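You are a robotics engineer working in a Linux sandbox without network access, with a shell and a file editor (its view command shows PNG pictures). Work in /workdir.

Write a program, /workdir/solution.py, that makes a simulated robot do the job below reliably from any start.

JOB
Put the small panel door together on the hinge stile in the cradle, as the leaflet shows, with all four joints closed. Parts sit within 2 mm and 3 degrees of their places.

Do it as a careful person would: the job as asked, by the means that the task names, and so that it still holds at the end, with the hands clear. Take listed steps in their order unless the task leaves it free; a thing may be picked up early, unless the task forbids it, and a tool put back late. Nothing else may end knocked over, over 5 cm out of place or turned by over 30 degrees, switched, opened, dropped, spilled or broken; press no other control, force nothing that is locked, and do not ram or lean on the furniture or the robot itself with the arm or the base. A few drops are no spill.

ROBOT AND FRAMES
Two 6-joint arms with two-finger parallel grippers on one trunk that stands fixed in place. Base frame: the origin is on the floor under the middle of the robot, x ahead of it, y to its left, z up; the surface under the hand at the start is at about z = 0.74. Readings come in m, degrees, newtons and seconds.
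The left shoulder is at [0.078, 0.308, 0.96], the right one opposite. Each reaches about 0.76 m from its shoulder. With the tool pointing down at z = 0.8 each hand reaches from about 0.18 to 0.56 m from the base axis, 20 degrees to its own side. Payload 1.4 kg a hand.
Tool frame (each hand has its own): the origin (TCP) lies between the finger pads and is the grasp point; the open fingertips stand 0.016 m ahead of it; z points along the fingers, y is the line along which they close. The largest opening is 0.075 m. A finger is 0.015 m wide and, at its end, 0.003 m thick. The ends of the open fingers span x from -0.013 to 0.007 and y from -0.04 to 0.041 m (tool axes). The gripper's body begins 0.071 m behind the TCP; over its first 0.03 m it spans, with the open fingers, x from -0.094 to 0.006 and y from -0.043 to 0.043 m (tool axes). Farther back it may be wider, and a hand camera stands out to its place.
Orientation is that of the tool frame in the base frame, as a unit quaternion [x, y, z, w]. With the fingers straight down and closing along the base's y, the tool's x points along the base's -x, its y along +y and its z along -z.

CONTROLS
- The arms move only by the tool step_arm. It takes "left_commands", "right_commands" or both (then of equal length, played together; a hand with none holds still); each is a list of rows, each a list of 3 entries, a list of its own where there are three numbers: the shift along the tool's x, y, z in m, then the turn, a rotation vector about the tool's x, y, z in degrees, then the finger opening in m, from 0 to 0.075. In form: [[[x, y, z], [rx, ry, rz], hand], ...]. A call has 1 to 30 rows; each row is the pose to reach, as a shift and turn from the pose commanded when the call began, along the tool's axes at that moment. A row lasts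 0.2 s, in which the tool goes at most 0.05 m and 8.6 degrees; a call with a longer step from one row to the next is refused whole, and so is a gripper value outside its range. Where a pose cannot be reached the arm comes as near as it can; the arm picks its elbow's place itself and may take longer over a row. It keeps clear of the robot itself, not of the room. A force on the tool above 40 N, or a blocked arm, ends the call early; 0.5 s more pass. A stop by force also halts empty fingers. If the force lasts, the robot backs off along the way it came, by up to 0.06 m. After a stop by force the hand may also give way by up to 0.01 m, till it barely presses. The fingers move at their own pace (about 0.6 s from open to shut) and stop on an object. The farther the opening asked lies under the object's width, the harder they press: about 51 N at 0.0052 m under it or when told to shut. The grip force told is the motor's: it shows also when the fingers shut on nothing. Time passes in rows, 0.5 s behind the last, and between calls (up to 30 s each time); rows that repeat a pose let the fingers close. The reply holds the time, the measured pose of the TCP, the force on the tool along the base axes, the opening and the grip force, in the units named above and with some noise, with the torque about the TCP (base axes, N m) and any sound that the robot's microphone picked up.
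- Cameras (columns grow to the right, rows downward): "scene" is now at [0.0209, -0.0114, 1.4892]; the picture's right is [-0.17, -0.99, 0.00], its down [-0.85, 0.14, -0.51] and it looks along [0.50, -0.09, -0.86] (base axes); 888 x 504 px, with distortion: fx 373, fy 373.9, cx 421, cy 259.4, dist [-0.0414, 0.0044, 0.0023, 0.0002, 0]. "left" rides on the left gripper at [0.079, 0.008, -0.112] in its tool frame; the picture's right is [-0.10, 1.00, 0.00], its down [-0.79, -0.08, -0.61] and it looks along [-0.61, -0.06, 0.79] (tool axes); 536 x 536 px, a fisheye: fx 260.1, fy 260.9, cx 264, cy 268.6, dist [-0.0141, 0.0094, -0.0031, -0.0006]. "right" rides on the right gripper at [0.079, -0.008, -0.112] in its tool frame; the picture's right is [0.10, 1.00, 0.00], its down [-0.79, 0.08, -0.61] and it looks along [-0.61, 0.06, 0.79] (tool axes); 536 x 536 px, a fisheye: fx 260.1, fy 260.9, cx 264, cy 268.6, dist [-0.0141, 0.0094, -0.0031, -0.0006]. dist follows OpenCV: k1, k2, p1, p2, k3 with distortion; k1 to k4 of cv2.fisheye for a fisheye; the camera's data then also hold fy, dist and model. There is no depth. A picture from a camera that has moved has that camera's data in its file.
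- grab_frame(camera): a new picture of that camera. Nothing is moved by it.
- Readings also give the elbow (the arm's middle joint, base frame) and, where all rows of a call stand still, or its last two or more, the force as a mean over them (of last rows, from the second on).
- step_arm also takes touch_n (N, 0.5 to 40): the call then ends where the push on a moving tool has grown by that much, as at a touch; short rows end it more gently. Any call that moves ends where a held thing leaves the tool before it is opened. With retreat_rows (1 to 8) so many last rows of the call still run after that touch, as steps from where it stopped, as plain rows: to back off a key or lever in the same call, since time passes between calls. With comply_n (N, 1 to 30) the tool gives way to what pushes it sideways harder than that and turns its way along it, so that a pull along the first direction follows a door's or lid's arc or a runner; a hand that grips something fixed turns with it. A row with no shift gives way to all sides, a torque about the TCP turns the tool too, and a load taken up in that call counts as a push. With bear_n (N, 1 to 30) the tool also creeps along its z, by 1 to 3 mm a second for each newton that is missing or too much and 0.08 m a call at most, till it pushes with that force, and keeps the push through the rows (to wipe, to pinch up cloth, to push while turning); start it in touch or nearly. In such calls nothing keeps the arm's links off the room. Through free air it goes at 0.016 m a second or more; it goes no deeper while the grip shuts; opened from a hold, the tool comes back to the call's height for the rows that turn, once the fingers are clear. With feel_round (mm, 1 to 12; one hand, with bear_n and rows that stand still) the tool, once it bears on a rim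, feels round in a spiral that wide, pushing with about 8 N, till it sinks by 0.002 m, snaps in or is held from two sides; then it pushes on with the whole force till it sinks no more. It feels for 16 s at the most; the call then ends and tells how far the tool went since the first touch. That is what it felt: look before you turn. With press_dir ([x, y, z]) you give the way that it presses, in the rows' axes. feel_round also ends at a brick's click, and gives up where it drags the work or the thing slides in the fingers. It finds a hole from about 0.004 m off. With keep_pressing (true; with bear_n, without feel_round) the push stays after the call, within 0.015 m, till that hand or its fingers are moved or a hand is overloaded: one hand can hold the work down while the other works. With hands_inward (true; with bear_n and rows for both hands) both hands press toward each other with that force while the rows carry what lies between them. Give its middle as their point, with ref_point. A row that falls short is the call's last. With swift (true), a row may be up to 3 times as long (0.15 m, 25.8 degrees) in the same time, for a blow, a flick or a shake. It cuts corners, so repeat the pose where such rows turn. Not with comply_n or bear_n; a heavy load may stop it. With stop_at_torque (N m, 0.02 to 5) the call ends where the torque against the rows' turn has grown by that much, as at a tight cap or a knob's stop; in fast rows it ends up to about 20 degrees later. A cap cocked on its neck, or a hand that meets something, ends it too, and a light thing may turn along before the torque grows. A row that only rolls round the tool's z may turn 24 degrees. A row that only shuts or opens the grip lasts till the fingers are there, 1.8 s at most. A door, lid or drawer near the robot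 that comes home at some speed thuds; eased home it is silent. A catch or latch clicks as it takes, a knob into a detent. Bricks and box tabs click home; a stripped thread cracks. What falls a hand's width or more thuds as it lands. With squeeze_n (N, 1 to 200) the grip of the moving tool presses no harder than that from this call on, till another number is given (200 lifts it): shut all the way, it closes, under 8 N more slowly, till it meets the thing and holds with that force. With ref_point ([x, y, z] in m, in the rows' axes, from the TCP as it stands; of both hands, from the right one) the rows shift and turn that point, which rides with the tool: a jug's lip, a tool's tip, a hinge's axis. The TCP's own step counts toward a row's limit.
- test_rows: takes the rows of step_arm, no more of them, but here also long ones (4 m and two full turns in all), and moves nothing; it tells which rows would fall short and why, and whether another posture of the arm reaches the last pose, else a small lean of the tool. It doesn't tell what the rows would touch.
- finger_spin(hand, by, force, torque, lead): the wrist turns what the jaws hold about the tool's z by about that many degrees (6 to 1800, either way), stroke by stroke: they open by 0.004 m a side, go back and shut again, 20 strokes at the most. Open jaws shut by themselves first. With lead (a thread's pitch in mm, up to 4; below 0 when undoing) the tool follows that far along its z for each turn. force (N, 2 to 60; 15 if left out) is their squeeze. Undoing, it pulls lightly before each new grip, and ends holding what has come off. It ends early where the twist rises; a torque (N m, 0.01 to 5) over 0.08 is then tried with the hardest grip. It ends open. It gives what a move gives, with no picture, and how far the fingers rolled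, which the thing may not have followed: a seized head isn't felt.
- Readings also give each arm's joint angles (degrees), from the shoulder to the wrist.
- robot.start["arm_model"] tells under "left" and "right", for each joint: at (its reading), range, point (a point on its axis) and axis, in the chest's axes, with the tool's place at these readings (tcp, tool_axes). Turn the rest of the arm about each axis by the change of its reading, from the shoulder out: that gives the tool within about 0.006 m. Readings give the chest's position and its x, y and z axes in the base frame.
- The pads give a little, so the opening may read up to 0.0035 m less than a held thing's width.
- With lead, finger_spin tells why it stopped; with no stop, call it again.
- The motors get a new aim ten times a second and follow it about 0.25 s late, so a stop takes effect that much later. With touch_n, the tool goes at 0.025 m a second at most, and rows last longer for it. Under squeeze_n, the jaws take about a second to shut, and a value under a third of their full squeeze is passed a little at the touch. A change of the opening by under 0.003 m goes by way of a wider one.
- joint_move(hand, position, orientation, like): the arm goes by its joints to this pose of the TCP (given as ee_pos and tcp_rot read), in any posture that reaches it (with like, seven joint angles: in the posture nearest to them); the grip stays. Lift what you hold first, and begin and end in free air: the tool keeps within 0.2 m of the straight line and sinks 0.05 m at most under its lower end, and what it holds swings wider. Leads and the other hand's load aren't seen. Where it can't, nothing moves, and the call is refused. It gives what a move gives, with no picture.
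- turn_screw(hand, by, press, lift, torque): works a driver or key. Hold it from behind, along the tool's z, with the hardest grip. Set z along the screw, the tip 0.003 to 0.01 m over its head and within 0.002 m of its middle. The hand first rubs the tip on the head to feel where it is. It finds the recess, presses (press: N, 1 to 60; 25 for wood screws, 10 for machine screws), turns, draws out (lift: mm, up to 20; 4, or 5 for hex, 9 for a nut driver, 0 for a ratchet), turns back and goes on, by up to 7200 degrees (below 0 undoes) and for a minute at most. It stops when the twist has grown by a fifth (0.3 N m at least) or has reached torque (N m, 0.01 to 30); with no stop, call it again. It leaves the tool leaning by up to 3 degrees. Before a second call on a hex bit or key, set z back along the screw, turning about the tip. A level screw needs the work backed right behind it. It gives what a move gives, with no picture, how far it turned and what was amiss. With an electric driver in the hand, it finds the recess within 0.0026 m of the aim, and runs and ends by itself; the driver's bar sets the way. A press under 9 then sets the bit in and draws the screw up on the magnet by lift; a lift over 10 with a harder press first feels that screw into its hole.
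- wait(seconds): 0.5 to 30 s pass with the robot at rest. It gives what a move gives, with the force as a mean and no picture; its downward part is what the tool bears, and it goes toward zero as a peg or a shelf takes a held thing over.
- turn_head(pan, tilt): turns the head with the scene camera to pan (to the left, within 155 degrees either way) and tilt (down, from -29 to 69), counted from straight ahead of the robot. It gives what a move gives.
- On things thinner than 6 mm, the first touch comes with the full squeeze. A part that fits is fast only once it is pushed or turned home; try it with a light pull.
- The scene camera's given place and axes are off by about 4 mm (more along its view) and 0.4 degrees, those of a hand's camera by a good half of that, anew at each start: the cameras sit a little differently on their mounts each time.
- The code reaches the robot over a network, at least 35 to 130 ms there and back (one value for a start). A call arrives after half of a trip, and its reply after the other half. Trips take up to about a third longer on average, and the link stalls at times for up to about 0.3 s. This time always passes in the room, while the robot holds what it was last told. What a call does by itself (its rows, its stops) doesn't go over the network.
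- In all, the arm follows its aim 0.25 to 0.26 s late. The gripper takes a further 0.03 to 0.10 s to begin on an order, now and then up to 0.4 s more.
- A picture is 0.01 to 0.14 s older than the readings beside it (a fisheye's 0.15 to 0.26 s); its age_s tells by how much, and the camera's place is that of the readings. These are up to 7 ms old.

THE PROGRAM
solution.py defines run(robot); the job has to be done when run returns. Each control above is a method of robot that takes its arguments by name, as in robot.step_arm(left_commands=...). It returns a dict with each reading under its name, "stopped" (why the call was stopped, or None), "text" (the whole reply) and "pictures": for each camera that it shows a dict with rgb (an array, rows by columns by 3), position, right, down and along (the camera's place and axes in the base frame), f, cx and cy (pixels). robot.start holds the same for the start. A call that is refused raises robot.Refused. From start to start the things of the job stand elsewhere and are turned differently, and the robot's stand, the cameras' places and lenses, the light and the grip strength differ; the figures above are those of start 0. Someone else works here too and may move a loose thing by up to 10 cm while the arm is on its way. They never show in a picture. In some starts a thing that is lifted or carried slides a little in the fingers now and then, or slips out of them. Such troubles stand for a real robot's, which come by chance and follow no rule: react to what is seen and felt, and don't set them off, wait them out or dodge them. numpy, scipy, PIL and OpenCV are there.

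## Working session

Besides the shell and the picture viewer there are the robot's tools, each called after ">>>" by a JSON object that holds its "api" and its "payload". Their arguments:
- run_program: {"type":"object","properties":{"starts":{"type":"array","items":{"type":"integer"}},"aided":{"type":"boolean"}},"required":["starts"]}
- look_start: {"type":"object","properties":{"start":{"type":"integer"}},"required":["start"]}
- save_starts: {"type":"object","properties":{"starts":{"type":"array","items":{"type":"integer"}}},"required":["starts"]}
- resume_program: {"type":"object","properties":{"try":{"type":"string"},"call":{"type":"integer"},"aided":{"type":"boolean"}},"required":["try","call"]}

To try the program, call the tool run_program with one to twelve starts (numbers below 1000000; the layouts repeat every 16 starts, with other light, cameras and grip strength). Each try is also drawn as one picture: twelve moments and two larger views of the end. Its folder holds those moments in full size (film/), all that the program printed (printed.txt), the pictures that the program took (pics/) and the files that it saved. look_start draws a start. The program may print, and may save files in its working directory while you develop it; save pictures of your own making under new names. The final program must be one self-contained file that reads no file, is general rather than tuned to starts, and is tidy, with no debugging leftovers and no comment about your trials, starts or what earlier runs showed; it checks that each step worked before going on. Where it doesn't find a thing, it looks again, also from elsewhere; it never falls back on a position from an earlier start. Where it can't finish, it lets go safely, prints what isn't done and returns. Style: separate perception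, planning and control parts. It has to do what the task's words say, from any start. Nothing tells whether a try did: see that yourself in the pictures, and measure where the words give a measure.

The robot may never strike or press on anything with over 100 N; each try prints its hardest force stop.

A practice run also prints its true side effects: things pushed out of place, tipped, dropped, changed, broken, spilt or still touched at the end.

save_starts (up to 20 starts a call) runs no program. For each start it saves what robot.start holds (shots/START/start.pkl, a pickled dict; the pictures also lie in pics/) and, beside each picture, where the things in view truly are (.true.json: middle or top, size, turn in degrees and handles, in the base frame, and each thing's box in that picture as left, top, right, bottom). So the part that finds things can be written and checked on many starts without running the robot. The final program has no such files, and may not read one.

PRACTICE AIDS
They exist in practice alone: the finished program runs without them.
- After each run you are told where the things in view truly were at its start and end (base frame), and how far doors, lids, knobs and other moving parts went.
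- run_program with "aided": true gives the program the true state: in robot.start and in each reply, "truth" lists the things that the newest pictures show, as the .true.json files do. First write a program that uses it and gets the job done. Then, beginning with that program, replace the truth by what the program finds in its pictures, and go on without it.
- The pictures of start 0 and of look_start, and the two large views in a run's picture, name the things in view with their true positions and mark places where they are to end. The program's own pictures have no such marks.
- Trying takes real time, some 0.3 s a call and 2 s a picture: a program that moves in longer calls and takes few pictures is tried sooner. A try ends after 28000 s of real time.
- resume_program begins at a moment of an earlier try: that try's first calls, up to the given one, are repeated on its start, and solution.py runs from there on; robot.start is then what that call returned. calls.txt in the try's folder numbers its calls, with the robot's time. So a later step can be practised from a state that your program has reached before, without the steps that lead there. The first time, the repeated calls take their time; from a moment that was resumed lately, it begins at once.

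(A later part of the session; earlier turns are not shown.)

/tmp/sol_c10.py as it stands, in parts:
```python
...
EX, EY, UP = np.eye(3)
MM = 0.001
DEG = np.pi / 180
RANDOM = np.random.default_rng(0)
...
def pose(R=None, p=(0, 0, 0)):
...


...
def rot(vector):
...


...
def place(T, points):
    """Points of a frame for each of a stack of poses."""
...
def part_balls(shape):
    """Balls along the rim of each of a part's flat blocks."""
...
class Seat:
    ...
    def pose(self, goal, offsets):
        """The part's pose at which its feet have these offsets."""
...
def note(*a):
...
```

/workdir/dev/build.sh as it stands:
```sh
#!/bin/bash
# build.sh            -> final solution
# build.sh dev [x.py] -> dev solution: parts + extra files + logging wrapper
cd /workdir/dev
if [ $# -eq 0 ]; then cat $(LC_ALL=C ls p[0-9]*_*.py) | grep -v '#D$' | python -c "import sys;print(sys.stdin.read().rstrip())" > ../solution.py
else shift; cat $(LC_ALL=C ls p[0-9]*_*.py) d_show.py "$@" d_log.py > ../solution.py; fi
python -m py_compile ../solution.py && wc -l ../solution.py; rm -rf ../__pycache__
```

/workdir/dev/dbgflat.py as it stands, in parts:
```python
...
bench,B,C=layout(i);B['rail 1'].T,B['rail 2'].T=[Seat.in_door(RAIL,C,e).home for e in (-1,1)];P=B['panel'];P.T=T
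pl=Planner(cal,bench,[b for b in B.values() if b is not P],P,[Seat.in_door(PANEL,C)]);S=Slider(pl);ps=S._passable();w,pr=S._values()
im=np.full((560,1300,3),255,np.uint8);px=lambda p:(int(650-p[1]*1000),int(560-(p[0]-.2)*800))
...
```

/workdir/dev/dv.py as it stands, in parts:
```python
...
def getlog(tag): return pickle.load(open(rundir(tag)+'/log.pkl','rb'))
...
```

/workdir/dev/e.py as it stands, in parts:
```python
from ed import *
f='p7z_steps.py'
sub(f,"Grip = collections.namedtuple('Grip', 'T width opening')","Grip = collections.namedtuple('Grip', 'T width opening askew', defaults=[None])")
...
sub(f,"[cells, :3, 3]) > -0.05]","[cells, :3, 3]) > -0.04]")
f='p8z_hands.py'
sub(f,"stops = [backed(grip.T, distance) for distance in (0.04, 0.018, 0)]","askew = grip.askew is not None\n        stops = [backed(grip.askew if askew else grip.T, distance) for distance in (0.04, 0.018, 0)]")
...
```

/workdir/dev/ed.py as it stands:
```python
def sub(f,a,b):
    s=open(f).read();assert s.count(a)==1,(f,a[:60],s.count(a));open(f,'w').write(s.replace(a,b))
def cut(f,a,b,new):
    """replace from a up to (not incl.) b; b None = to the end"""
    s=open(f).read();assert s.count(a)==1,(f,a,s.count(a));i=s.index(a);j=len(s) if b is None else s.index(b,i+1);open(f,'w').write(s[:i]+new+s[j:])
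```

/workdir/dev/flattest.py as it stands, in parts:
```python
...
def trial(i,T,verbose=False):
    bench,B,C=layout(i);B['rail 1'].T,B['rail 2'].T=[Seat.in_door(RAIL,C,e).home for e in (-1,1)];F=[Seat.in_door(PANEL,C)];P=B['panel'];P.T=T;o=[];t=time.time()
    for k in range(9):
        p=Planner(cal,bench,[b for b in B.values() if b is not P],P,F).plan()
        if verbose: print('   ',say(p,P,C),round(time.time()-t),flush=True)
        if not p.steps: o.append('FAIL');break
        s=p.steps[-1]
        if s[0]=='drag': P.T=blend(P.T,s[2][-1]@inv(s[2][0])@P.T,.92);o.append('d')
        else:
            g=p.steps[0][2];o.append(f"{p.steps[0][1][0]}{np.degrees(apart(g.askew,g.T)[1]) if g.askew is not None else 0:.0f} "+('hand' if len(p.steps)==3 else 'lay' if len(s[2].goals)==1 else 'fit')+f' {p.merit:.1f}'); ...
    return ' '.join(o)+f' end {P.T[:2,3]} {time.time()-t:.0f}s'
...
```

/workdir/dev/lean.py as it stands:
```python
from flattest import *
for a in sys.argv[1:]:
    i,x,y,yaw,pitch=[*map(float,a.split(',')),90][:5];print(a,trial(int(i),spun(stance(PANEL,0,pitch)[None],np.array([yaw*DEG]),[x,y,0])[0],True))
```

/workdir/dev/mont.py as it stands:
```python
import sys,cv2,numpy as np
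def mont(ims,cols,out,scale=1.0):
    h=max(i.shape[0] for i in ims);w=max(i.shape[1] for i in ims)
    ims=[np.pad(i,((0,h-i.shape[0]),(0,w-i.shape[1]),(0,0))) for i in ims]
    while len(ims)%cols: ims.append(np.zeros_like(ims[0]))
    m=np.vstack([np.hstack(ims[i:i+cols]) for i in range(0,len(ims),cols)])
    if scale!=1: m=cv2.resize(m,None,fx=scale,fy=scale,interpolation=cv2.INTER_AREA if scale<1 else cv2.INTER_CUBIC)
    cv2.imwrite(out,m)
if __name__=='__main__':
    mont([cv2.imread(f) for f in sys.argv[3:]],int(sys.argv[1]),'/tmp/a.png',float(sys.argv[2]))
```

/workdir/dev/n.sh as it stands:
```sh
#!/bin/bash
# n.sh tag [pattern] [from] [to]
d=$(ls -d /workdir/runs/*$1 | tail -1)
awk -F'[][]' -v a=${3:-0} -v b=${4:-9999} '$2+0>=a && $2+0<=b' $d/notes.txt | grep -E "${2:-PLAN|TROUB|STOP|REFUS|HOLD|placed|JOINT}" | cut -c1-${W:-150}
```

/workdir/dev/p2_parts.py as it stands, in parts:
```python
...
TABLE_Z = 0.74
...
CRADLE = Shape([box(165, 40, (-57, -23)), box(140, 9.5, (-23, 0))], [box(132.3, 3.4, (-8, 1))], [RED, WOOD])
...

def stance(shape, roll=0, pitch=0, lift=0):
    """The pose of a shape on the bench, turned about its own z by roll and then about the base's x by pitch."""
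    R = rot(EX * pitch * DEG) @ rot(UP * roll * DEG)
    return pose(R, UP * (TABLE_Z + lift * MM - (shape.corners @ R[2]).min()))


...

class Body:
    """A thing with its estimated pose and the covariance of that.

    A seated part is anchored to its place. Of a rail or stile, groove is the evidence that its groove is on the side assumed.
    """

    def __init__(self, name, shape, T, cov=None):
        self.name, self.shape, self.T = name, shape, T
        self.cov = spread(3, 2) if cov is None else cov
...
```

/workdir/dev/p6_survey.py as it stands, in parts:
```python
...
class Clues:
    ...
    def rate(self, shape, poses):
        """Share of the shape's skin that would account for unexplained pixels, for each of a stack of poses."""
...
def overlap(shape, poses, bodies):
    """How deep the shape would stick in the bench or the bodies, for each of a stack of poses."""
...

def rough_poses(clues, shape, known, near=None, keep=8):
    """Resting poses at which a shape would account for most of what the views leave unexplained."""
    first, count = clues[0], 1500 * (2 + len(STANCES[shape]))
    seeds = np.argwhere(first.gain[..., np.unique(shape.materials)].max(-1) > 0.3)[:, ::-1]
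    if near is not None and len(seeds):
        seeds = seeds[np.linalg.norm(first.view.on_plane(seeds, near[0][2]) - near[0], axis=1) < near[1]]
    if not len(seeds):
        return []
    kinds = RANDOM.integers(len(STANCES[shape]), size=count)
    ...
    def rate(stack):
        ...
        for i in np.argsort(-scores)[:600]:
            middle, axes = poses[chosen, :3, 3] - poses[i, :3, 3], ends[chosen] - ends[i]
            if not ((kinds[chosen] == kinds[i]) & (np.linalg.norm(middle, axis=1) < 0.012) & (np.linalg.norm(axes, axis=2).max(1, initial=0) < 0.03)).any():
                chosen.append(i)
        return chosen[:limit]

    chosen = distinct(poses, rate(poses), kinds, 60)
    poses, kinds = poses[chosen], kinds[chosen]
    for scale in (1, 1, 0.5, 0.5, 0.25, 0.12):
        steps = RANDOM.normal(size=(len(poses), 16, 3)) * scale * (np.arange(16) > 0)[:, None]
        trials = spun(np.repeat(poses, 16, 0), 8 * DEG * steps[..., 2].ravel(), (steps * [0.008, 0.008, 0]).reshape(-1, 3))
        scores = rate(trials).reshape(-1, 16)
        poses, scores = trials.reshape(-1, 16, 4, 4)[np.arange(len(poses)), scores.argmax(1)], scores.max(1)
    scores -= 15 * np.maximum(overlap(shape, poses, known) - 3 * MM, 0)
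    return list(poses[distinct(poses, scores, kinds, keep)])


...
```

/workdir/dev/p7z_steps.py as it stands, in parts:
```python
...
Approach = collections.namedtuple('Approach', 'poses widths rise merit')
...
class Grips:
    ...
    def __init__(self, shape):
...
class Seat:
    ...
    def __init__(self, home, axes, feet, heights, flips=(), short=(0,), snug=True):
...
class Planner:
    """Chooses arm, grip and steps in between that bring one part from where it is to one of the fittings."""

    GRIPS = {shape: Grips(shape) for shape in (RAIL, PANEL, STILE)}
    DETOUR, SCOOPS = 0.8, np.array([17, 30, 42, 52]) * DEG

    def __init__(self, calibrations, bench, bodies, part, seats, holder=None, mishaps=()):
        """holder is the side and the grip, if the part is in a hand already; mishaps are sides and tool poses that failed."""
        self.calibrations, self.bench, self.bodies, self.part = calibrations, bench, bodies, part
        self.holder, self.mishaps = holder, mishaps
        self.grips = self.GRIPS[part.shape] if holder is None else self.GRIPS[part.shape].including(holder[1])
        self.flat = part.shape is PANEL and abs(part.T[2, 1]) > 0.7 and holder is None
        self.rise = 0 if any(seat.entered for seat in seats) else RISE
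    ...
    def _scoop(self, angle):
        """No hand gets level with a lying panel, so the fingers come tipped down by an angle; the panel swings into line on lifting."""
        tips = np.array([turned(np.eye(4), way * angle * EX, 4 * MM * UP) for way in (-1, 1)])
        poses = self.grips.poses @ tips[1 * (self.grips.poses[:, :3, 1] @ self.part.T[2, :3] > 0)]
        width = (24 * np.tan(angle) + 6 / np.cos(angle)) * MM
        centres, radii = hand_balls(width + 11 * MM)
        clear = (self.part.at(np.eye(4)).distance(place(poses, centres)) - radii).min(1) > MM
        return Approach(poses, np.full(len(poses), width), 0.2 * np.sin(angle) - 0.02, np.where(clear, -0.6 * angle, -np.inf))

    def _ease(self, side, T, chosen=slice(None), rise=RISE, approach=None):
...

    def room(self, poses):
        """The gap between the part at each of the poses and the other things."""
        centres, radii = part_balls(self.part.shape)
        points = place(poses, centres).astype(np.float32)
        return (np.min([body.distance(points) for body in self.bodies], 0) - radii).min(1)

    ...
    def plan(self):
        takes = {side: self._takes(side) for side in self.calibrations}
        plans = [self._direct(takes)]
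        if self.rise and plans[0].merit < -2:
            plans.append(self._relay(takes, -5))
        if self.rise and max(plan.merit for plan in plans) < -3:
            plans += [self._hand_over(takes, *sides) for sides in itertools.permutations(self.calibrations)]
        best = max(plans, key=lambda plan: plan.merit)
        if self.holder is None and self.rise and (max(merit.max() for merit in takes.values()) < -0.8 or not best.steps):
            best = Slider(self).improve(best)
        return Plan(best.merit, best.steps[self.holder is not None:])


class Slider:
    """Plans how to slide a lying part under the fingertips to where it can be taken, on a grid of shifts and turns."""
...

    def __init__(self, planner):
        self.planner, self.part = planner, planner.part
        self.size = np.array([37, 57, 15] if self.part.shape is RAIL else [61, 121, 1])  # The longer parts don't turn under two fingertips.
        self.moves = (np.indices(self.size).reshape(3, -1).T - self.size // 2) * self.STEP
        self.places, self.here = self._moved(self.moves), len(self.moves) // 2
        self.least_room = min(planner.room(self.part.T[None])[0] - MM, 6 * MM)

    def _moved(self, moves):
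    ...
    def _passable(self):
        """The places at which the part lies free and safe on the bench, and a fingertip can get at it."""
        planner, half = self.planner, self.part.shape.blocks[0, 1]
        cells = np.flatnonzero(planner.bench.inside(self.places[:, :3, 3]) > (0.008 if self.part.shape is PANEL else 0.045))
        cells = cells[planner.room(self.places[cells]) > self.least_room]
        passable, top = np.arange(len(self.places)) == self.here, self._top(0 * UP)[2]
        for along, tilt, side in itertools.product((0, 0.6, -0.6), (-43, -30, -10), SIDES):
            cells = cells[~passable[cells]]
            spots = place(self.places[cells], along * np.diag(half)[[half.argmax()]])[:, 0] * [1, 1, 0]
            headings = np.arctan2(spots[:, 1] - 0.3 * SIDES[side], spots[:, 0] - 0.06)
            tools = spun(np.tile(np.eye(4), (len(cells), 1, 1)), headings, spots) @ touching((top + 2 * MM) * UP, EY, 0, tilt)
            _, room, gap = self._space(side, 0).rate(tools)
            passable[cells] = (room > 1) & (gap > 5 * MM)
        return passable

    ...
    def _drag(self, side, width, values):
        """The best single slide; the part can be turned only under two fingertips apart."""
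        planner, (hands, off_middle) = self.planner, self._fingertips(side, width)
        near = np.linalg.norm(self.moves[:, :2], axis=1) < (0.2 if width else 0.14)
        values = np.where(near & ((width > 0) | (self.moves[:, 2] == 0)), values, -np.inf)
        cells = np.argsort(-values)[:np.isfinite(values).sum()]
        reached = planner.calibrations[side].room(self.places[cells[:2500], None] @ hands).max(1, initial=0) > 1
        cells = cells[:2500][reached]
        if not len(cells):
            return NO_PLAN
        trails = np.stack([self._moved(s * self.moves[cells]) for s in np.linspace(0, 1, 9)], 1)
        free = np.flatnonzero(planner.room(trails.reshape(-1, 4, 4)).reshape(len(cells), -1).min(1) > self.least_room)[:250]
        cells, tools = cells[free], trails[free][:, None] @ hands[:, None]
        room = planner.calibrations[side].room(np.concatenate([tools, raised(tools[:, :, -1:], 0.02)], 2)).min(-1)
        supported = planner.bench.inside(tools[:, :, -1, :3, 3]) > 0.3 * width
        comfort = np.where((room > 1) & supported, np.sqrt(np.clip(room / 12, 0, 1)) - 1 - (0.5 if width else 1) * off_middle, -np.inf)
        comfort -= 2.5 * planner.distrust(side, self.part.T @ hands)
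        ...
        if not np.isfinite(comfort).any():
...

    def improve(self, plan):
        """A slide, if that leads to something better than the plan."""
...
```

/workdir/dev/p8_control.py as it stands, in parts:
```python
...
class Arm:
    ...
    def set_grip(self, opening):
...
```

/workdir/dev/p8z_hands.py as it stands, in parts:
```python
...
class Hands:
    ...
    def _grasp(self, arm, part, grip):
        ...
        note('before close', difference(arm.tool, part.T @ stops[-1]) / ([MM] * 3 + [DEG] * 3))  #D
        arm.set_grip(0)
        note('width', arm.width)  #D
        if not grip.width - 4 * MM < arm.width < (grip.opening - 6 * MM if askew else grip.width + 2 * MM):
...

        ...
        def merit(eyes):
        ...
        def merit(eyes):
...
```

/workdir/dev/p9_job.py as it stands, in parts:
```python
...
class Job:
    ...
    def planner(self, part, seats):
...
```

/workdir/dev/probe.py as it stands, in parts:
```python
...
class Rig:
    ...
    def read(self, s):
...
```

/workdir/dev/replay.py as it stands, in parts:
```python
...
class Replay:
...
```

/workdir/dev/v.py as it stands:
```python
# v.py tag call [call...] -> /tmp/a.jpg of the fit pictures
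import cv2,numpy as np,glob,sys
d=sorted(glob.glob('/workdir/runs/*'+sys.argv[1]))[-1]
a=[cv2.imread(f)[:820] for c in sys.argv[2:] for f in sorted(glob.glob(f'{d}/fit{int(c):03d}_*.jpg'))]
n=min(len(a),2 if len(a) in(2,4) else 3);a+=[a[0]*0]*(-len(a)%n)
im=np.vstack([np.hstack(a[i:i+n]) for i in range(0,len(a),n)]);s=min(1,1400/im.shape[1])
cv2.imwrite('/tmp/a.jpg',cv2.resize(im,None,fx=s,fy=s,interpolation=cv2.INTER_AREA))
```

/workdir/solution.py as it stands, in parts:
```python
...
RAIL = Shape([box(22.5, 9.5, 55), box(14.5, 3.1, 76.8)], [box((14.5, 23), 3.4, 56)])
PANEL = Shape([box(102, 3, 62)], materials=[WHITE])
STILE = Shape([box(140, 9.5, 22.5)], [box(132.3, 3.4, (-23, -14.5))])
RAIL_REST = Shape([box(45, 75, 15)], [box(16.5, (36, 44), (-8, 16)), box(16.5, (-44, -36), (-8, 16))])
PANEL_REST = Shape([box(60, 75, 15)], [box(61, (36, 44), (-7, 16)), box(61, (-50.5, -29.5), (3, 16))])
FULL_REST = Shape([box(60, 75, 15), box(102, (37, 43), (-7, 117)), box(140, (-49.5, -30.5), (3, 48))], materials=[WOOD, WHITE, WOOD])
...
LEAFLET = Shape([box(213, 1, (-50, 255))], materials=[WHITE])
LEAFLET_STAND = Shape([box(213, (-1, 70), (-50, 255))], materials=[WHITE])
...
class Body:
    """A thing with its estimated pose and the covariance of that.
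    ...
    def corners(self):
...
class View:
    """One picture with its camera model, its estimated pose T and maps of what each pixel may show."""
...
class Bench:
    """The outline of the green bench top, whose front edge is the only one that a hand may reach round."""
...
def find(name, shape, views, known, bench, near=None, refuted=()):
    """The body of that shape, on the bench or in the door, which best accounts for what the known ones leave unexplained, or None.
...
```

View /tmp/a.jpg

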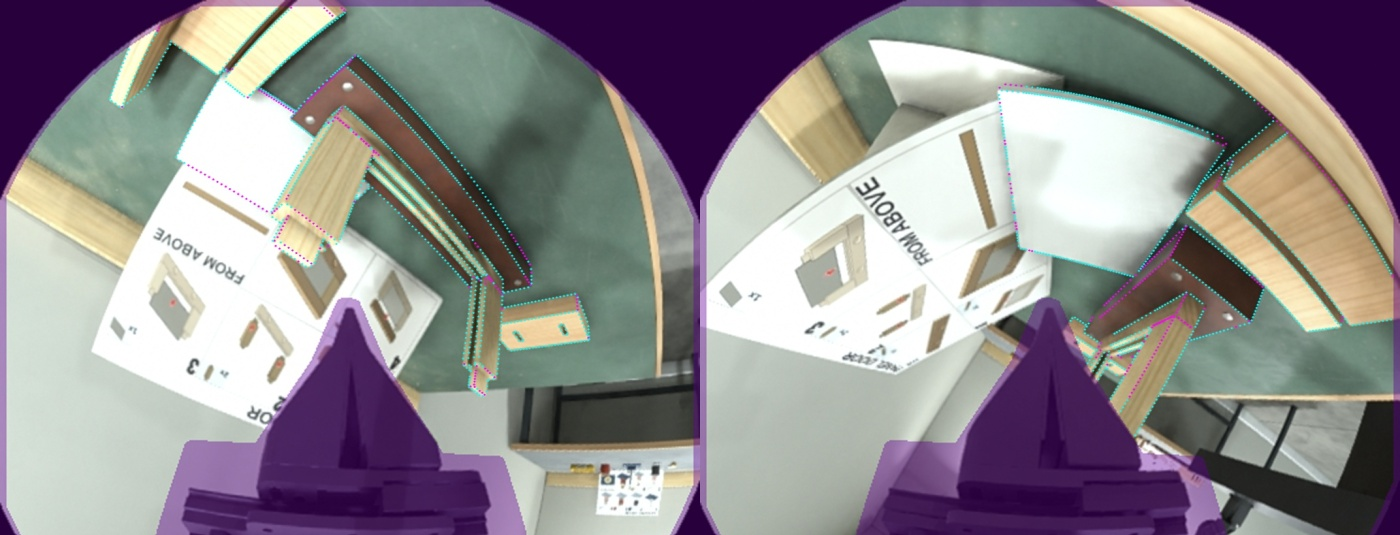

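```bash
cd /workdir/dev; python - <<'E'
from ed import *
sub('p7z_steps.py','''    def room(self, poses):
        """The gap between the part at each of the poses and the other things."""
        centres, radii = part_balls(self.part.shape)
        points = place(poses, centres).astype(np.float32)
''','''    def room(self, poses, trim=0):
        """The gap between the other things and the part, trimmed all round by so much, at each of the poses."""
        centres, radii = part_balls(self.part.shape)
        points = place(poses, centres - np.clip(centres, -trim, trim)).astype(np.float32)
''')
sub('p7z_steps.py','''        if self.holder is None and self.rise and (max(merit.max() for merit in takes.values()) < -0.8 or not best.steps):
            best = Slider(self).improve(best)
''','''        if self.holder is None and self.rise and (max(merit.max() for merit in takes.values()) < -0.8 or not best.steps):
            for brushing in (0, 8 * MM, 18 * MM):
                best = Slider(self, brushing).improve(best)
                if best.steps:
                    break
''')
sub('p7z_steps.py','''    def __init__(self, planner):
        self.planner, self.part = planner, planner.part
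''','''    def __init__(self, planner, brushing):
        """brushing is how far the part may have to give way to things that it passes."""
        self.planner, self.part, self.brushing = planner, planner.part, brushing
''')
sub('p7z_steps.py',"        self.least_room = min(planner.room(self.part.T[None])[0] - MM, 6 * MM)\n",
'''        self.least_room = np.clip(planner.room(self.part.T[None], brushing)[0] - MM, -5 * MM, 0 if brushing else 6 * MM)
''')
sub('p7z_steps.py',"cells = cells[planner.room(self.places[cells]) > self.least_room]","cells = cells[planner.room(self.places[cells], self.brushing) > self.least_room]")
sub('p7z_steps.py',"planner.room(trails.reshape(-1, 4, 4)).reshape","planner.room(trails.reshape(-1, 4, 4), self.brushing).reshape")
sub('dbgflat.py',"S=Slider(pl)","S=Slider(pl,float(os.environ.get('BR',0))*MM)")
sub('flattest.py',"for k in range(9):","for k in range(14):")
E
(python lean.py 1,.663,-.103,95,72 10,.353,-.222,-14 > /tmp/l1.txt &  python flattest.py v 7 15 > /tmp/l2.txt; wait); cat /tmp/l1.txt /tmp/l2.txt
```

```text
    -5.3 drag r by [ 15. -90.   0.] tilt 39 w0.055 9
    -5.1 drag r by [  0. -60.  -0.] tilt 43 w0.055 21
    -3.9 take r w6/32 at[-99   0  12] tilt104; HAND [ 0.42 -0.09  1.02] to w6 at[ 55   0 -38]; fit l x0.0 z[10  0 -3] short 40 25
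1,.663,-.103,95,72 d d r30 hand -3.9 end [ 0.68 -0.24] 25s
    -4.8 drag l by [ -45. -105.   -0.] tilt 43 w0.055 10
    -3.6 take l w6/32 at[-78   0 -53] tilt90; HAND [ 0.41 -0.04  1.09] to w6 at[-38   0  58]; fit r x0.0 z[-9  0 -5] short 0 21
10,.353,-.222,-14 d l30 hand -3.6 end [ 0.31 -0.32] 21s
    -5.1 drag l by [ -0. 195.   0.] tilt 43 w0.055 13
    -4.7 drag l by [ 15. 195.  -0.] tilt 43 w0.055 25
    -4.4 drag l by [-15. 165.   0.] tilt 20 w0.055 38
    -3.4 drag l by [ -0. 135.  -0.] tilt 0 w0.055 49
    -2.6 take l w6/58 at[-47   0 -44] tilt90; HAND [0.41 0.08 1.07] to w6 at[54  0 49]; fit r x0.0 z[-9  0 -5] short 12 52
7 L 15 [ 0.3  -0.17] 35 d d d d l42 hand -2.6 end [0.3  0.47] 52s
    -5.2 drag l by [ 15. 195.   0.] tilt 0 w0.055 7
    -4.7 drag l by [  0. 195.   0.] tilt 0 w0.055 12
    -3.9 take r w6/58 at[-86   0 -53] tilt90; HAND [0.36 0.11 0.98] to w6 at[ 39   0 -57]; fit l x0.0 z[ 9  0 -4] short 12 18
15 L 14 [ 0.3  -0.11] 87 d d r42 hand -3.9 end [0.32 0.25] 18s
```

```bash
cd /workdir/dev; cp ../solution.py /tmp/sol_030.py; cat > rp4.py <<'E'
"""rp4.py SOL TAG name : collects the arguments of find from a replay"""
import sys,numpy as np,pickle
from replay import Replay,End
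G={};exec(compile(open(sys.argv[1]).read(),'sol','exec'),G)
for k in ('checkpoint','snap','dump_faces'): G[k]=lambda *a:0
R=Replay(sys.argv[2],int(sys.argv[4]));R.out='/tmp/rp'+sys.argv[2];import os;os.makedirs(R.out,exist_ok=True);old=G['find'];out=[]
sh={id(G[k]):k for k in 'CRADLE RAIL PANEL STILE RAIL_REST PANEL_REST LEAFLET_STAND FULL_REST LEAFLET'.split()}
def f(name,shape,views,known,bench,near=None,refuted=()):
    if name.startswith(sys.argv[3]) and 'rest' not in name and R.i>30:
        tr=[t for n,k,r in R.log[max(R.i-8,0):R.i+1] for t in (lambda T:T if isinstance(T,list) else T['things'])(r.get('truth',[])) if t['name']=={'p':'plywood panel','s':'plain stile','r':'door rail'}[name[0]]]
        out.append(dict(call=R.i,name=name,shape=sh[id(shape)],views=[{k:v for k,v in vars(view).items() if k!='arm'} for view in views],known=[(b.name,sh[id(b.shape)],b.T.copy()) for b in known],bench=vars(bench),near=near,truth=tr[-1:]))
    return old(name,shape,views,known,bench,near,refuted)
G['find']=f
try: G['run'](R)
except End as e: print(e)
pickle.dump(out,open(f'/tmp/find_{sys.argv[2]}.pkl','wb'));print(len(out))
E
(python rp4.py /tmp/sol_030.py 030_start174 panel 215; python rp4.py /tmp/sol_030.py 030_start161 panel 215) 2>&1 | grep -v Setback > /tmp/o1 &
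(python rp4.py /tmp/sol_030.py 030_start170 panel 305; python rp4.py /tmp/sol_030.py 030_start163 panel 236) 2>&1 | grep -v Setback > /tmp/o2; wait; cat /tmp/o1 /tmp/o2
cat > findtest.py <<'E'
from dv import *
for f in sorted(glob.glob('/tmp/find_*.pkl')):
  for c in pickle.load(open(f,'rb')):
    V=[]
    for d in c['views']: v=View.__new__(View);vars(v).update(d);V.append(v)
    b=Bench.__new__(Bench);vars(b).update(c['bench']);known=[Body(n,globals()[s],T) for n,s,T in c['known']];o=[];t=time.time()
    for k in range(int(sys.argv[1])):
        B=find(c['name'],globals()[c['shape']],V,known,b,c['near'])
        o.append('None' if B is None else f"{np.linalg.norm(B.T[:3,3]-c['truth'][0]['centre'])*1e3:.0f}mm top{(B.corners[:,2].max()-c['truth'][0]['foot_top_z'][1])*1e3:+.0f} {B.dbg[3]:.2f}")
    print(f[-7:-4],c['call'],len(V),' | '.join(o),f'{(time.time()-t)/len(o):.1f}s',flush=True)
E
python findtest.py 3
```

```text
calls 193 cpu 87
diverged at 194: joint_move vs grab_frame
3
calls 214 cpu 127
end
2
calls 304 cpu 194
end
3
calls 235 cpu 119
end
2
161 207 1 7mm top-10 0.96 | 7mm top+2 0.96 | 7mm top+0 0.95 1.4s
161 213 3 7mm top+1 0.96 | 7mm top+1 0.96 | 7mm top+1 0.96 3.3s
163 227 1 9mm top-1 2.07 | 8mm top-1 2.06 | 8mm top-1 2.07 1.3s
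163 234 3 7mm top+0 1.77 | 7mm top+0 1.77 | 7mm top+0 1.77 3.3s
170 274 1 38mm top-60 1.13 | 38mm top-60 1.14 | 37mm top-60 1.17 1.3s
170 280 3 20mm top-9 0.66 | 21mm top-8 0.62 | 38mm top-60 0.64 3.2s
170 303 3 13mm top-1 1.41 | 13mm top-1 1.41 | 13mm top-1 1.41 3.3s
174 179 1 55mm top-80 1.28 | 55mm top-80 1.27 | 55mm top-80 1.28 1.5s
174 185 3 None | None | None 3.6s
174 191 1 26mm top-22 1.39 | 27mm top-22 1.39 | 29mm top-26 1.31 1.5s
```

```bash
cd /workdir/dev; python - <<'E'
from ed import *
cut('p2_parts.py',"def stance(shape, roll=0","class Body:",'''def stance(shape, roll=0, pitch=0, lift=0, spin=0):
    """The pose of a shape on the bench, turned about its own y by spin, about z by roll and then about the base's x by pitch."""
    R = rot(EX * pitch * DEG) @ rot(UP * roll * DEG) @ rot(EY * spin * DEG)
    return pose(R, UP * (TABLE_Z + lift * MM - (shape.corners @ R[2]).min()))


STANCES = {CRADLE: [stance(CRADLE)], RAIL_REST: [stance(RAIL_REST)], PANEL_REST: [stance(PANEL_REST)],
           FULL_REST: [stance(FULL_REST)], LEAFLET: [stance(LEAFLET, pitch=-31)],
           RAIL: [stance(RAIL, 0, 90), stance(RAIL, 90, 90), stance(RAIL), stance(RAIL, 0, 90, 19), stance(RAIL, 0, 90, 32),
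                  stance(RAIL, 90, 72)] + [stance(RAIL, 0, pitch) for pitch in (58, 68, 78)],
           PANEL: [stance(PANEL, lift=8), stance(PANEL, 0, 90), stance(PANEL, 0, 90, 30)]
           + [stance(PANEL, 0, pitch, spin=spin) for pitch in (30, 58, 76) for spin in (0, 40, 90, 140)],
           STILE: [stance(STILE, lift=18), stance(STILE), stance(STILE, 0, 90), stance(STILE, 0, 90, 20), stance(STILE, 0, 90, 32),
                   stance(STILE, 0, 50), stance(STILE, 0, 78, spin=90), stance(STILE, spin=12), stance(STILE, 0, 60, spin=25)]}


''')
sub('p6_survey.py','''def rough_poses(clues''','''def tipped(shape, poses, turns):
    """Each of a stack of poses turned by a rotation vector, with the shape's lowest corner kept at its height."""
    moved, corners = poses.copy(), shape.corners.reshape(-1, 3)
    moved[:, :3, :3] = Rotation.from_rotvec(turns).as_matrix() @ poses[:, :3, :3]
    moved[:, 2, 3] += place(poses, corners)[..., 2].min(1) - place(moved, corners)[..., 2].min(1)
    return moved


def rough_poses(clues''')
cut('p6_survey.py',"    for scale in (1, 1, 0.5, 0.5, 0.25, 0.12):","    return list(poses[distinct",'''    leaning = (np.abs(poses[:, 2, :3]).max(1) < 0.998) & (shape is not LEAFLET)
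    sway = np.where(leaning[:, None], [4, 4, 8], [0, 0, 8]) * DEG
    for scale in (1, 1, 1, 0.5, 0.5, 0.5, 0.25, 0.12):
        steps = RANDOM.normal(size=(2, len(poses), 16, 3)) * scale * (np.arange(16) > 0)[:, None]
        trials = tipped(shape, np.repeat(poses, 16, 0), (steps[0] * sway[:, None]).reshape(-1, 3))
        trials[:, :2, 3] += 0.008 * steps[1].reshape(-1, 3)[:, :2]
        scores = (rate(trials) - 15 * np.maximum(overlap(shape, trials, known) - 3 * MM, 0) * np.repeat(leaning, 16)).reshape(-1, 16)
        poses, scores = trials.reshape(-1, 16, 4, 4)[np.arange(len(poses)), scores.argmax(1)], scores.max(1)
    scores = rate(poses) - 15 * np.maximum(overlap(shape, poses, known) - 3 * MM, 0) - 0.06 * leaning
''')
E
python findtest.py 3
```

```text
161 207 1 20mm top+24 1.06 | 20mm top+20 1.07 | 20mm top+20 1.08 2.5s
161 213 3 7mm top+1 1.05 | 7mm top+1 1.05 | 7mm top+1 1.05 5.3s
163 227 1 7mm top+2 2.07 | 7mm top+3 2.06 | 7mm top+2 2.07 2.4s
163 234 3 7mm top+0 1.77 | 7mm top+0 1.77 | 7mm top+0 1.77 5.4s
170 274 1 13mm top-1 1.38 | 13mm top-0 1.38 | 12mm top+1 1.40 2.3s
170 280 3 12mm top+1 1.30 | 12mm top+1 1.30 | 12mm top+1 1.31 5.3s
170 303 3 13mm top-1 1.41 | 13mm top-1 1.41 | 13mm top-1 1.41 5.0s
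174 179 1 8mm top-3 1.57 | 8mm top-2 1.59 | 7mm top-0 1.58 2.3s
174 185 3 5mm top+4 1.14 | 5mm top+4 1.14 | 5mm top+4 1.14 5.4s
174 191 1 8mm top-2 1.58 | 10mm top-5 1.56 | 7mm top+0 1.58 2.3s
```

```bash
cd /workdir/dev; time (python surveytest.py '02[36]_*' > /tmp/o1 & python surveytest.py '0[23][70]_*' > /tmp/o2; wait); cat /tmp/o1 /tmp/o2
```

```text
023_start75 [] [] []
023_start76 [] [] ['rail 2']
023_start77 [] [] []
023_start78 [] [] ['rail 2']
023_start79 [] [] []
023_start80 [] [] []
023_start86 [] [] ['rail 1', 'rail 2']
023_start88 [] ['door rail 16'] ['rail 2']
026_start100 [] [] []
026_start101 [] [] ['rail 1']
026_start103 [] [] []
026_start105 [] [] []
026_start106 [] [] ['rail 2']
026_start108 [] [] ['rail 2']
026_start110 [] [] []
026_start120 [] [] ['rail 2']
026_start97 [] [] ['rail 2']
026_start99 [] [] ['rail 2']Traceback (most recent call last):
  File "/workdir/dev/surveytest.py", line 16, in <module>
    for d in sorted(glob.glob('/workdir/runs/'+sys.argv[1])): one(os.path.basename(d))
                                                              ~~~^^^^^^^^^^^^^^^^^^^^^
  File "/workdir/dev/surveytest.py", line 6, in one
    L=getlog(tag);i=next(i for i,(n,k,r) in enumerate(L) if n=='grab_frame' and k['camera']=='scene')
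                    ~~~~^^^^^^^^^^^^^^^^^^^^^^^^^^^^^^^^^^^^^^^^^^^^^^^^^^^^^^^^^^^^^^^^^^^^^^^^^^^^^
StopIteration

real	2m54.140s
user	4m12.923s
sys	0m5.553s
```

```bash
cd /workdir/dev; W=190 ./n.sh 030_start166 '.' 385 483 | grep -v "^\[[0-9]*\] look\|confirms" | head -40; python - <<'E'
import dv
L=dv.getlog('030_start166')
for i in list(range(388,400))+list(range(428,438))+list(range(460,468)):
    n,k,r=L[i];T=r.get('truth',[]);T=T if isinstance(T,list) else T['things']
    print(i,n,r.get('right_grip_width'),r.get('right_ee_pos'),[(t['centre'],t['foot_top_z']) for t in T if t['name']=='plywood panel'])
E
```

```text
[385] stock panel rest:1.00 stile:1.00 rail rest:1.00 rail 2:1.00 rail 1:1.00 panel:1.00
[385] PLAN panel -3.2 take r w6/58 at[-19   0 -61] tilt90; HAND [0.4 0.  1. ] to w6 at[ 55   0 -47]; fit l x-0.0 z[10  0 -3] short 40
[395] before close [-0.5 -0.4 -0.9 -0.1 -0.2 -0.1]
[396] width 0.0001
[397] TROUBLE the right hand did not get hold of the panel
[403] stock panel rest:1.00 stile:1.00 rail rest:1.00 rail 2:1.00 rail 1:1.00 panel:0.99
[409] discover panel ([0.88, 0.71, 363.0, 1.67], array([ 415. , -510.9,  744.4]), array([-0.1, 10. , -0.1]))
[409] PLAN panel -3.2 drag r by [-45. -30.  -0.] tilt 32 w0.055
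[419] CHECKPOINT done419
[421] stock panel rest:1.00 stile:1.00 rail rest:1.00 rail 2:1.00 rail 1:1.00 panel:1.00
[421] PLAN panel -2.8 take r w6/68 at[ 39   0 -57] tilt90; fit r x-0.0 z[-9  0 -4] short 12
[434] before close [-0.3 -1.2 -1.  -0.1  0.3 -0. ]
[435] width 0.0
[436] TROUBLE the right hand did not get hold of the panel
[442] stock panel rest:1.00 stile:1.00 rail rest:1.00 rail 2:1.00 rail 1:1.00 panel:0.85
[448] discover panel ([0.44, 0.55, 426.0, 1.08], array([ 388.5, -576.2,  744.8]), array([-0. , 10. , -0.1]))
[448] PLAN panel -2.7 take r w6/49 at[-85   0 -50] tilt89; fit r x-0.0 z[-8  0 -6] short 55
[464] before close [ 0.   0.1  1.4  0.  -0.2 -0.1]
[465] width 0.0073
[468] in hand [-2.1  0.1  2.6  0.3  4.4  0.2] est-true [11.6  1.5  1.1] tilt 74
[470]   settle [ -0.4  -2.3 -20.3  58.4 -11.1  -1.4] 17.0mm 3.65 bias [ 0.3 -0.1 -2.4  2.1 -0.7  0.3]
[471]   settle [-0.4  6.7  0.7 68.4 -1.1 -1.4] 21.8mm 7.48 bias [  0.1  -1.3 -18.7  22.   -9.6  -0.4]
[471] TROUBLE the right arm is held back
[481] find_load [ 3.3 -1.2 -3.1 -0.6  0.2  0.4] False 0.5181598745072075 (np.float64(0.4635731277209999), np.int64(232))
[483] stock panel rest:0.97 stile:0.89 rail rest:1.00 rail 2:1.00 rail 1:1.00
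[483] HOLDING panel True
388 step_arm 0.0575 [0.2676, -0.5509, 0.7692] [([0.37, -0.508, 0.743], [0.74, 0.746])]
389 grab_frame None None [([0.37, -0.508, 0.743], [0.74, 0.746])]
390 step_arm 0.0575 [0.2833, -0.5445, 0.7566] [([0.37, -0.508, 0.743], [0.74, 0.746])]
391 step_arm 0.0575 [0.2844, -0.5462, 0.7577] [([0.37, -0.508, 0.743], [0.74, 0.746])]
392 grab_frame None None [([0.37, -0.508, 0.743], [0.74, 0.746])]
393 step_arm 0.0575 [0.2962, -0.5414, 0.7452] [([0.37, -0.508, 0.743], [0.74, 0.746])]
394 step_arm 0.0575 [0.2964, -0.5412, 0.744] [([0.37, -0.508, 0.743], [0.74, 0.746])]
395 grab_frame None None [([0.37, -0.508, 0.743], [0.74, 0.746])]
396 step_arm 0.0001 [0.2985, -0.542, 0.748] [([0.411, -0.499, 0.743], [0.74, 0.746])]
397 step_arm 0.0573 [0.2982, -0.5423, 0.7478] [([0.411, -0.499, 0.743], [0.74, 0.746])]
398 joint_move 0.0573 [0.2982, -0.5423, 0.7478] [([0.411, -0.499, 0.743], [0.74, 0.746])]
399 step_arm 0.0573 [0.2982, -0.5423, 0.7477] [([0.411, -0.499, 0.743], [0.74, 0.746])]
428 grab_frame None None [([0.373, -0.525, 0.743], [0.74, 0.746])]
429 step_arm 0.0682 [0.3023, -0.4947, 0.7728] [([0.374, -0.526, 0.743], [0.74, 0.746])]
430 step_arm 0.0682 [0.3011, -0.4962, 0.7739] [([0.374, -0.526, 0.743], [0.74, 0.746])]
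431 grab_frame None None [([0.374, -0.526, 0.743], [0.74, 0.746])]
432 step_arm 0.0682 [0.3093, -0.5109, 0.7607] [([0.374, -0.526, 0.743], [0.74, 0.746])]
433 step_arm 0.0682 [0.3062, -0.51, 0.7573] [([0.374, -0.526, 0.743], [0.74, 0.746])]
434 grab_frame None None [([0.374, -0.526, 0.743], [0.74, 0.746])]
435 step_arm 0.0 [0.3112, -0.5156, 0.7656] [([0.385, -0.565, 0.743], [0.74, 0.746])]
436 step_arm 0.0682 [0.319, -0.5334, 0.7899] [([0.385, -0.565, 0.743], [0.74, 0.746])]
437 joint_move 0.0682 [0.319, -0.5334, 0.7899] [([0.385, -0.565, 0.743], [0.74, 0.746])]
460 step_arm 0.0486 [0.2869, -0.6278, 0.7429] [([0.385, -0.565, 0.743], [0.74, 0.746])]
461 step_arm 0.0486 [0.2867, -0.6274, 0.7414] [([0.385, -0.565, 0.743], [0.74, 0.746])]
462 grab_frame None None [([0.385, -0.565, 0.743], [0.74, 0.746])]
463 step_arm 0.0486 [0.2879, -0.6296, 0.743] [([0.385, -0.565, 0.743], [0.74, 0.746])]
464 step_arm 0.0486 [0.288, -0.6286, 0.7444] [([0.385, -0.565, 0.743], [0.74, 0.746])]
465 step_arm 0.0073 [0.3038, -0.6224, 0.7802] [([0.401, -0.557, 0.766], [0.74, 0.793])]
466 step_arm 0.0053 [0.3047, -0.6204, 0.885] [([0.396, -0.56, 0.854], [0.811, 0.898])]
467 step_arm 0.0053 [0.304, -0.6212, 0.8864] [([0.396, -0.56, 0.855], [0.812, 0.898])]
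```

```bash
cd /workdir/dev; python - <<'E'
import dv,numpy as np
L=dv.getlog('030_start166')
for i in range(468,476):
    n,k,r=L[i]
    if n!='grab_frame': print(i,n,len(k.get('right_commands',[])),r.get('right_ee_pos'),r.get('right_joint angles'),r.get('right_ft_force'),r['text'].split('time:')[0][:250].replace('\n',' '))
E
python v.py 030_start166 479 481 2>/dev/null; ls ../runs/030_start166 | grep -E "fit4[78]"
```

```text
469 step_arm 29 [0.5563, -0.0334, 1.0759] [13.1, 54.1, 0.0, 25.7, 75.8, 45.0, 108.0] [-2.9, -0.7, -1.5] 
470 step_arm 12 [0.5591, -0.0336, 1.0553] [13.1, 56.1, 0.0, 25.6, 76.4, 45.4, 108.3] [2.4, 0.6, -0.2] 
471 step_arm 12 [0.56, -0.0313, 1.079] [13.1, 55.2, 0.0, 23.5, 75.4, 44.4, 108.3] [0.6, -0.3, -1.7] 
472 joint_move 0 [0.56, -0.0312, 1.079] [13.1, 55.2, 0.0, 23.5, 75.4, 44.4, 108.3] [0.1, 0.6, -1.8] 
473 step_arm 0 [0.56, -0.0312, 1.079] [13.1, 55.3, 0.0, 23.4, 75.4, 44.4, 108.3] [0.2, 0.9, -1.5] 
474 joint_move 0 [0.5629, -0.0319, 1.0598] [13.1, 56.1, 0.0, 25.3, 74.9, 45.2, 108.4] [3.1, 0.8, -1.1] 
475 step_arm 6 [0.5677, -0.0307, 1.0447] [13.2, 57.9, 0.0, 25.1, 74.1, 45.4, 108.5] [-0.7, 0.7, -2.1] 
fit479_0.jpg
fit479_1.jpg
fit481_2.jpg
fit481_3.jpg
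```

```bash
cd /workdir/dev; python - <<'E'
from ed import *
sub('p7z_steps.py',"np.array([17, 30, 42, 52]) * DEG","np.array([17, 30, 42]) * DEG")
sub('p7z_steps.py',"        return Approach(poses, np.full(len(poses), width), 0.2 * np.sin(angle) - 0.02, np.where(clear, -0.6 * angle, -np.inf))\n",
"""        depth = (self.part.shape.bounds[1] - np.abs(poses[:, :3, 3]))[:, ::2].min(1)
        merit = -1.5 * angle ** 2 - 40 * np.maximum(0.012 - depth, 0)
        return Approach(poses, np.full(len(poses), width), 0.2 * np.sin(angle) - 0.02, np.where(clear, merit, -np.inf))
""")
sub('p8z_hands.py',"""        arm.set_grip(0)
        note('width'""","""        for opening in np.arange(grip.opening, 0.012, -0.005)[1:] if askew else []:
            arm.set_grip(opening)
        arm.set_grip(0)
        note('width'""")
E
(python flattest.py q 0 1 2 3 4 5 > /tmp/l1.txt &  python flattest.py q 6 7 8 9 10 11 > /tmp/l2.txt; wait); cat /tmp/l1.txt /tmp/l2.txt; ./build.sh dev
```

```text
0 L 13 [ 0.31 -0.17] 81 d d r17 fit -1.9 end [ 0.31 -0.43] 15s
1 L 7 [ 0.34 -0.1 ] 119 d d l42 hand -4.2 end [0.32 0.21] 19s
2 L 13 [0.31 0.02] 170 d l30 hand -3.9 end [0.31 0.2 ] 16s
3 L 12 [ 0.41 -0.29] 51 r42 hand -3.4 end [ 0.41 -0.29] 2s
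4 L 11 [0.35 0.07] 174 r42 hand -3.4 end [0.35 0.07] 6s
5 L 10 [ 0.33 -0.1 ] 157 d d l30 hand -3.2 end [0.31 0.26] 25s
6 L 7 [ 0.33 -0.21] 28 l42 hand -4.7 end [ 0.33 -0.21] 5s
7 L 15 [ 0.3  -0.17] 35 d d d d l30 hand -2.5 end [0.3  0.47] 42s
8 L 11 [ 0.36 -0.15] 19 l17 hand -3.3 end [ 0.36 -0.15] 2s
9 L 6 [0.37 0.15] 159 r17 hand -3.2 end [0.37 0.15] 2s
10 L 12 [ 0.47 -0.09] 93 d r42 hand -4.1 end [ 0.42 -0.09] 18s
11 L 2 [ 0.32 -0.18] 29 l42 hand -4.1 end [ 0.32 -0.18] 9s
2698 ../solution.py
```

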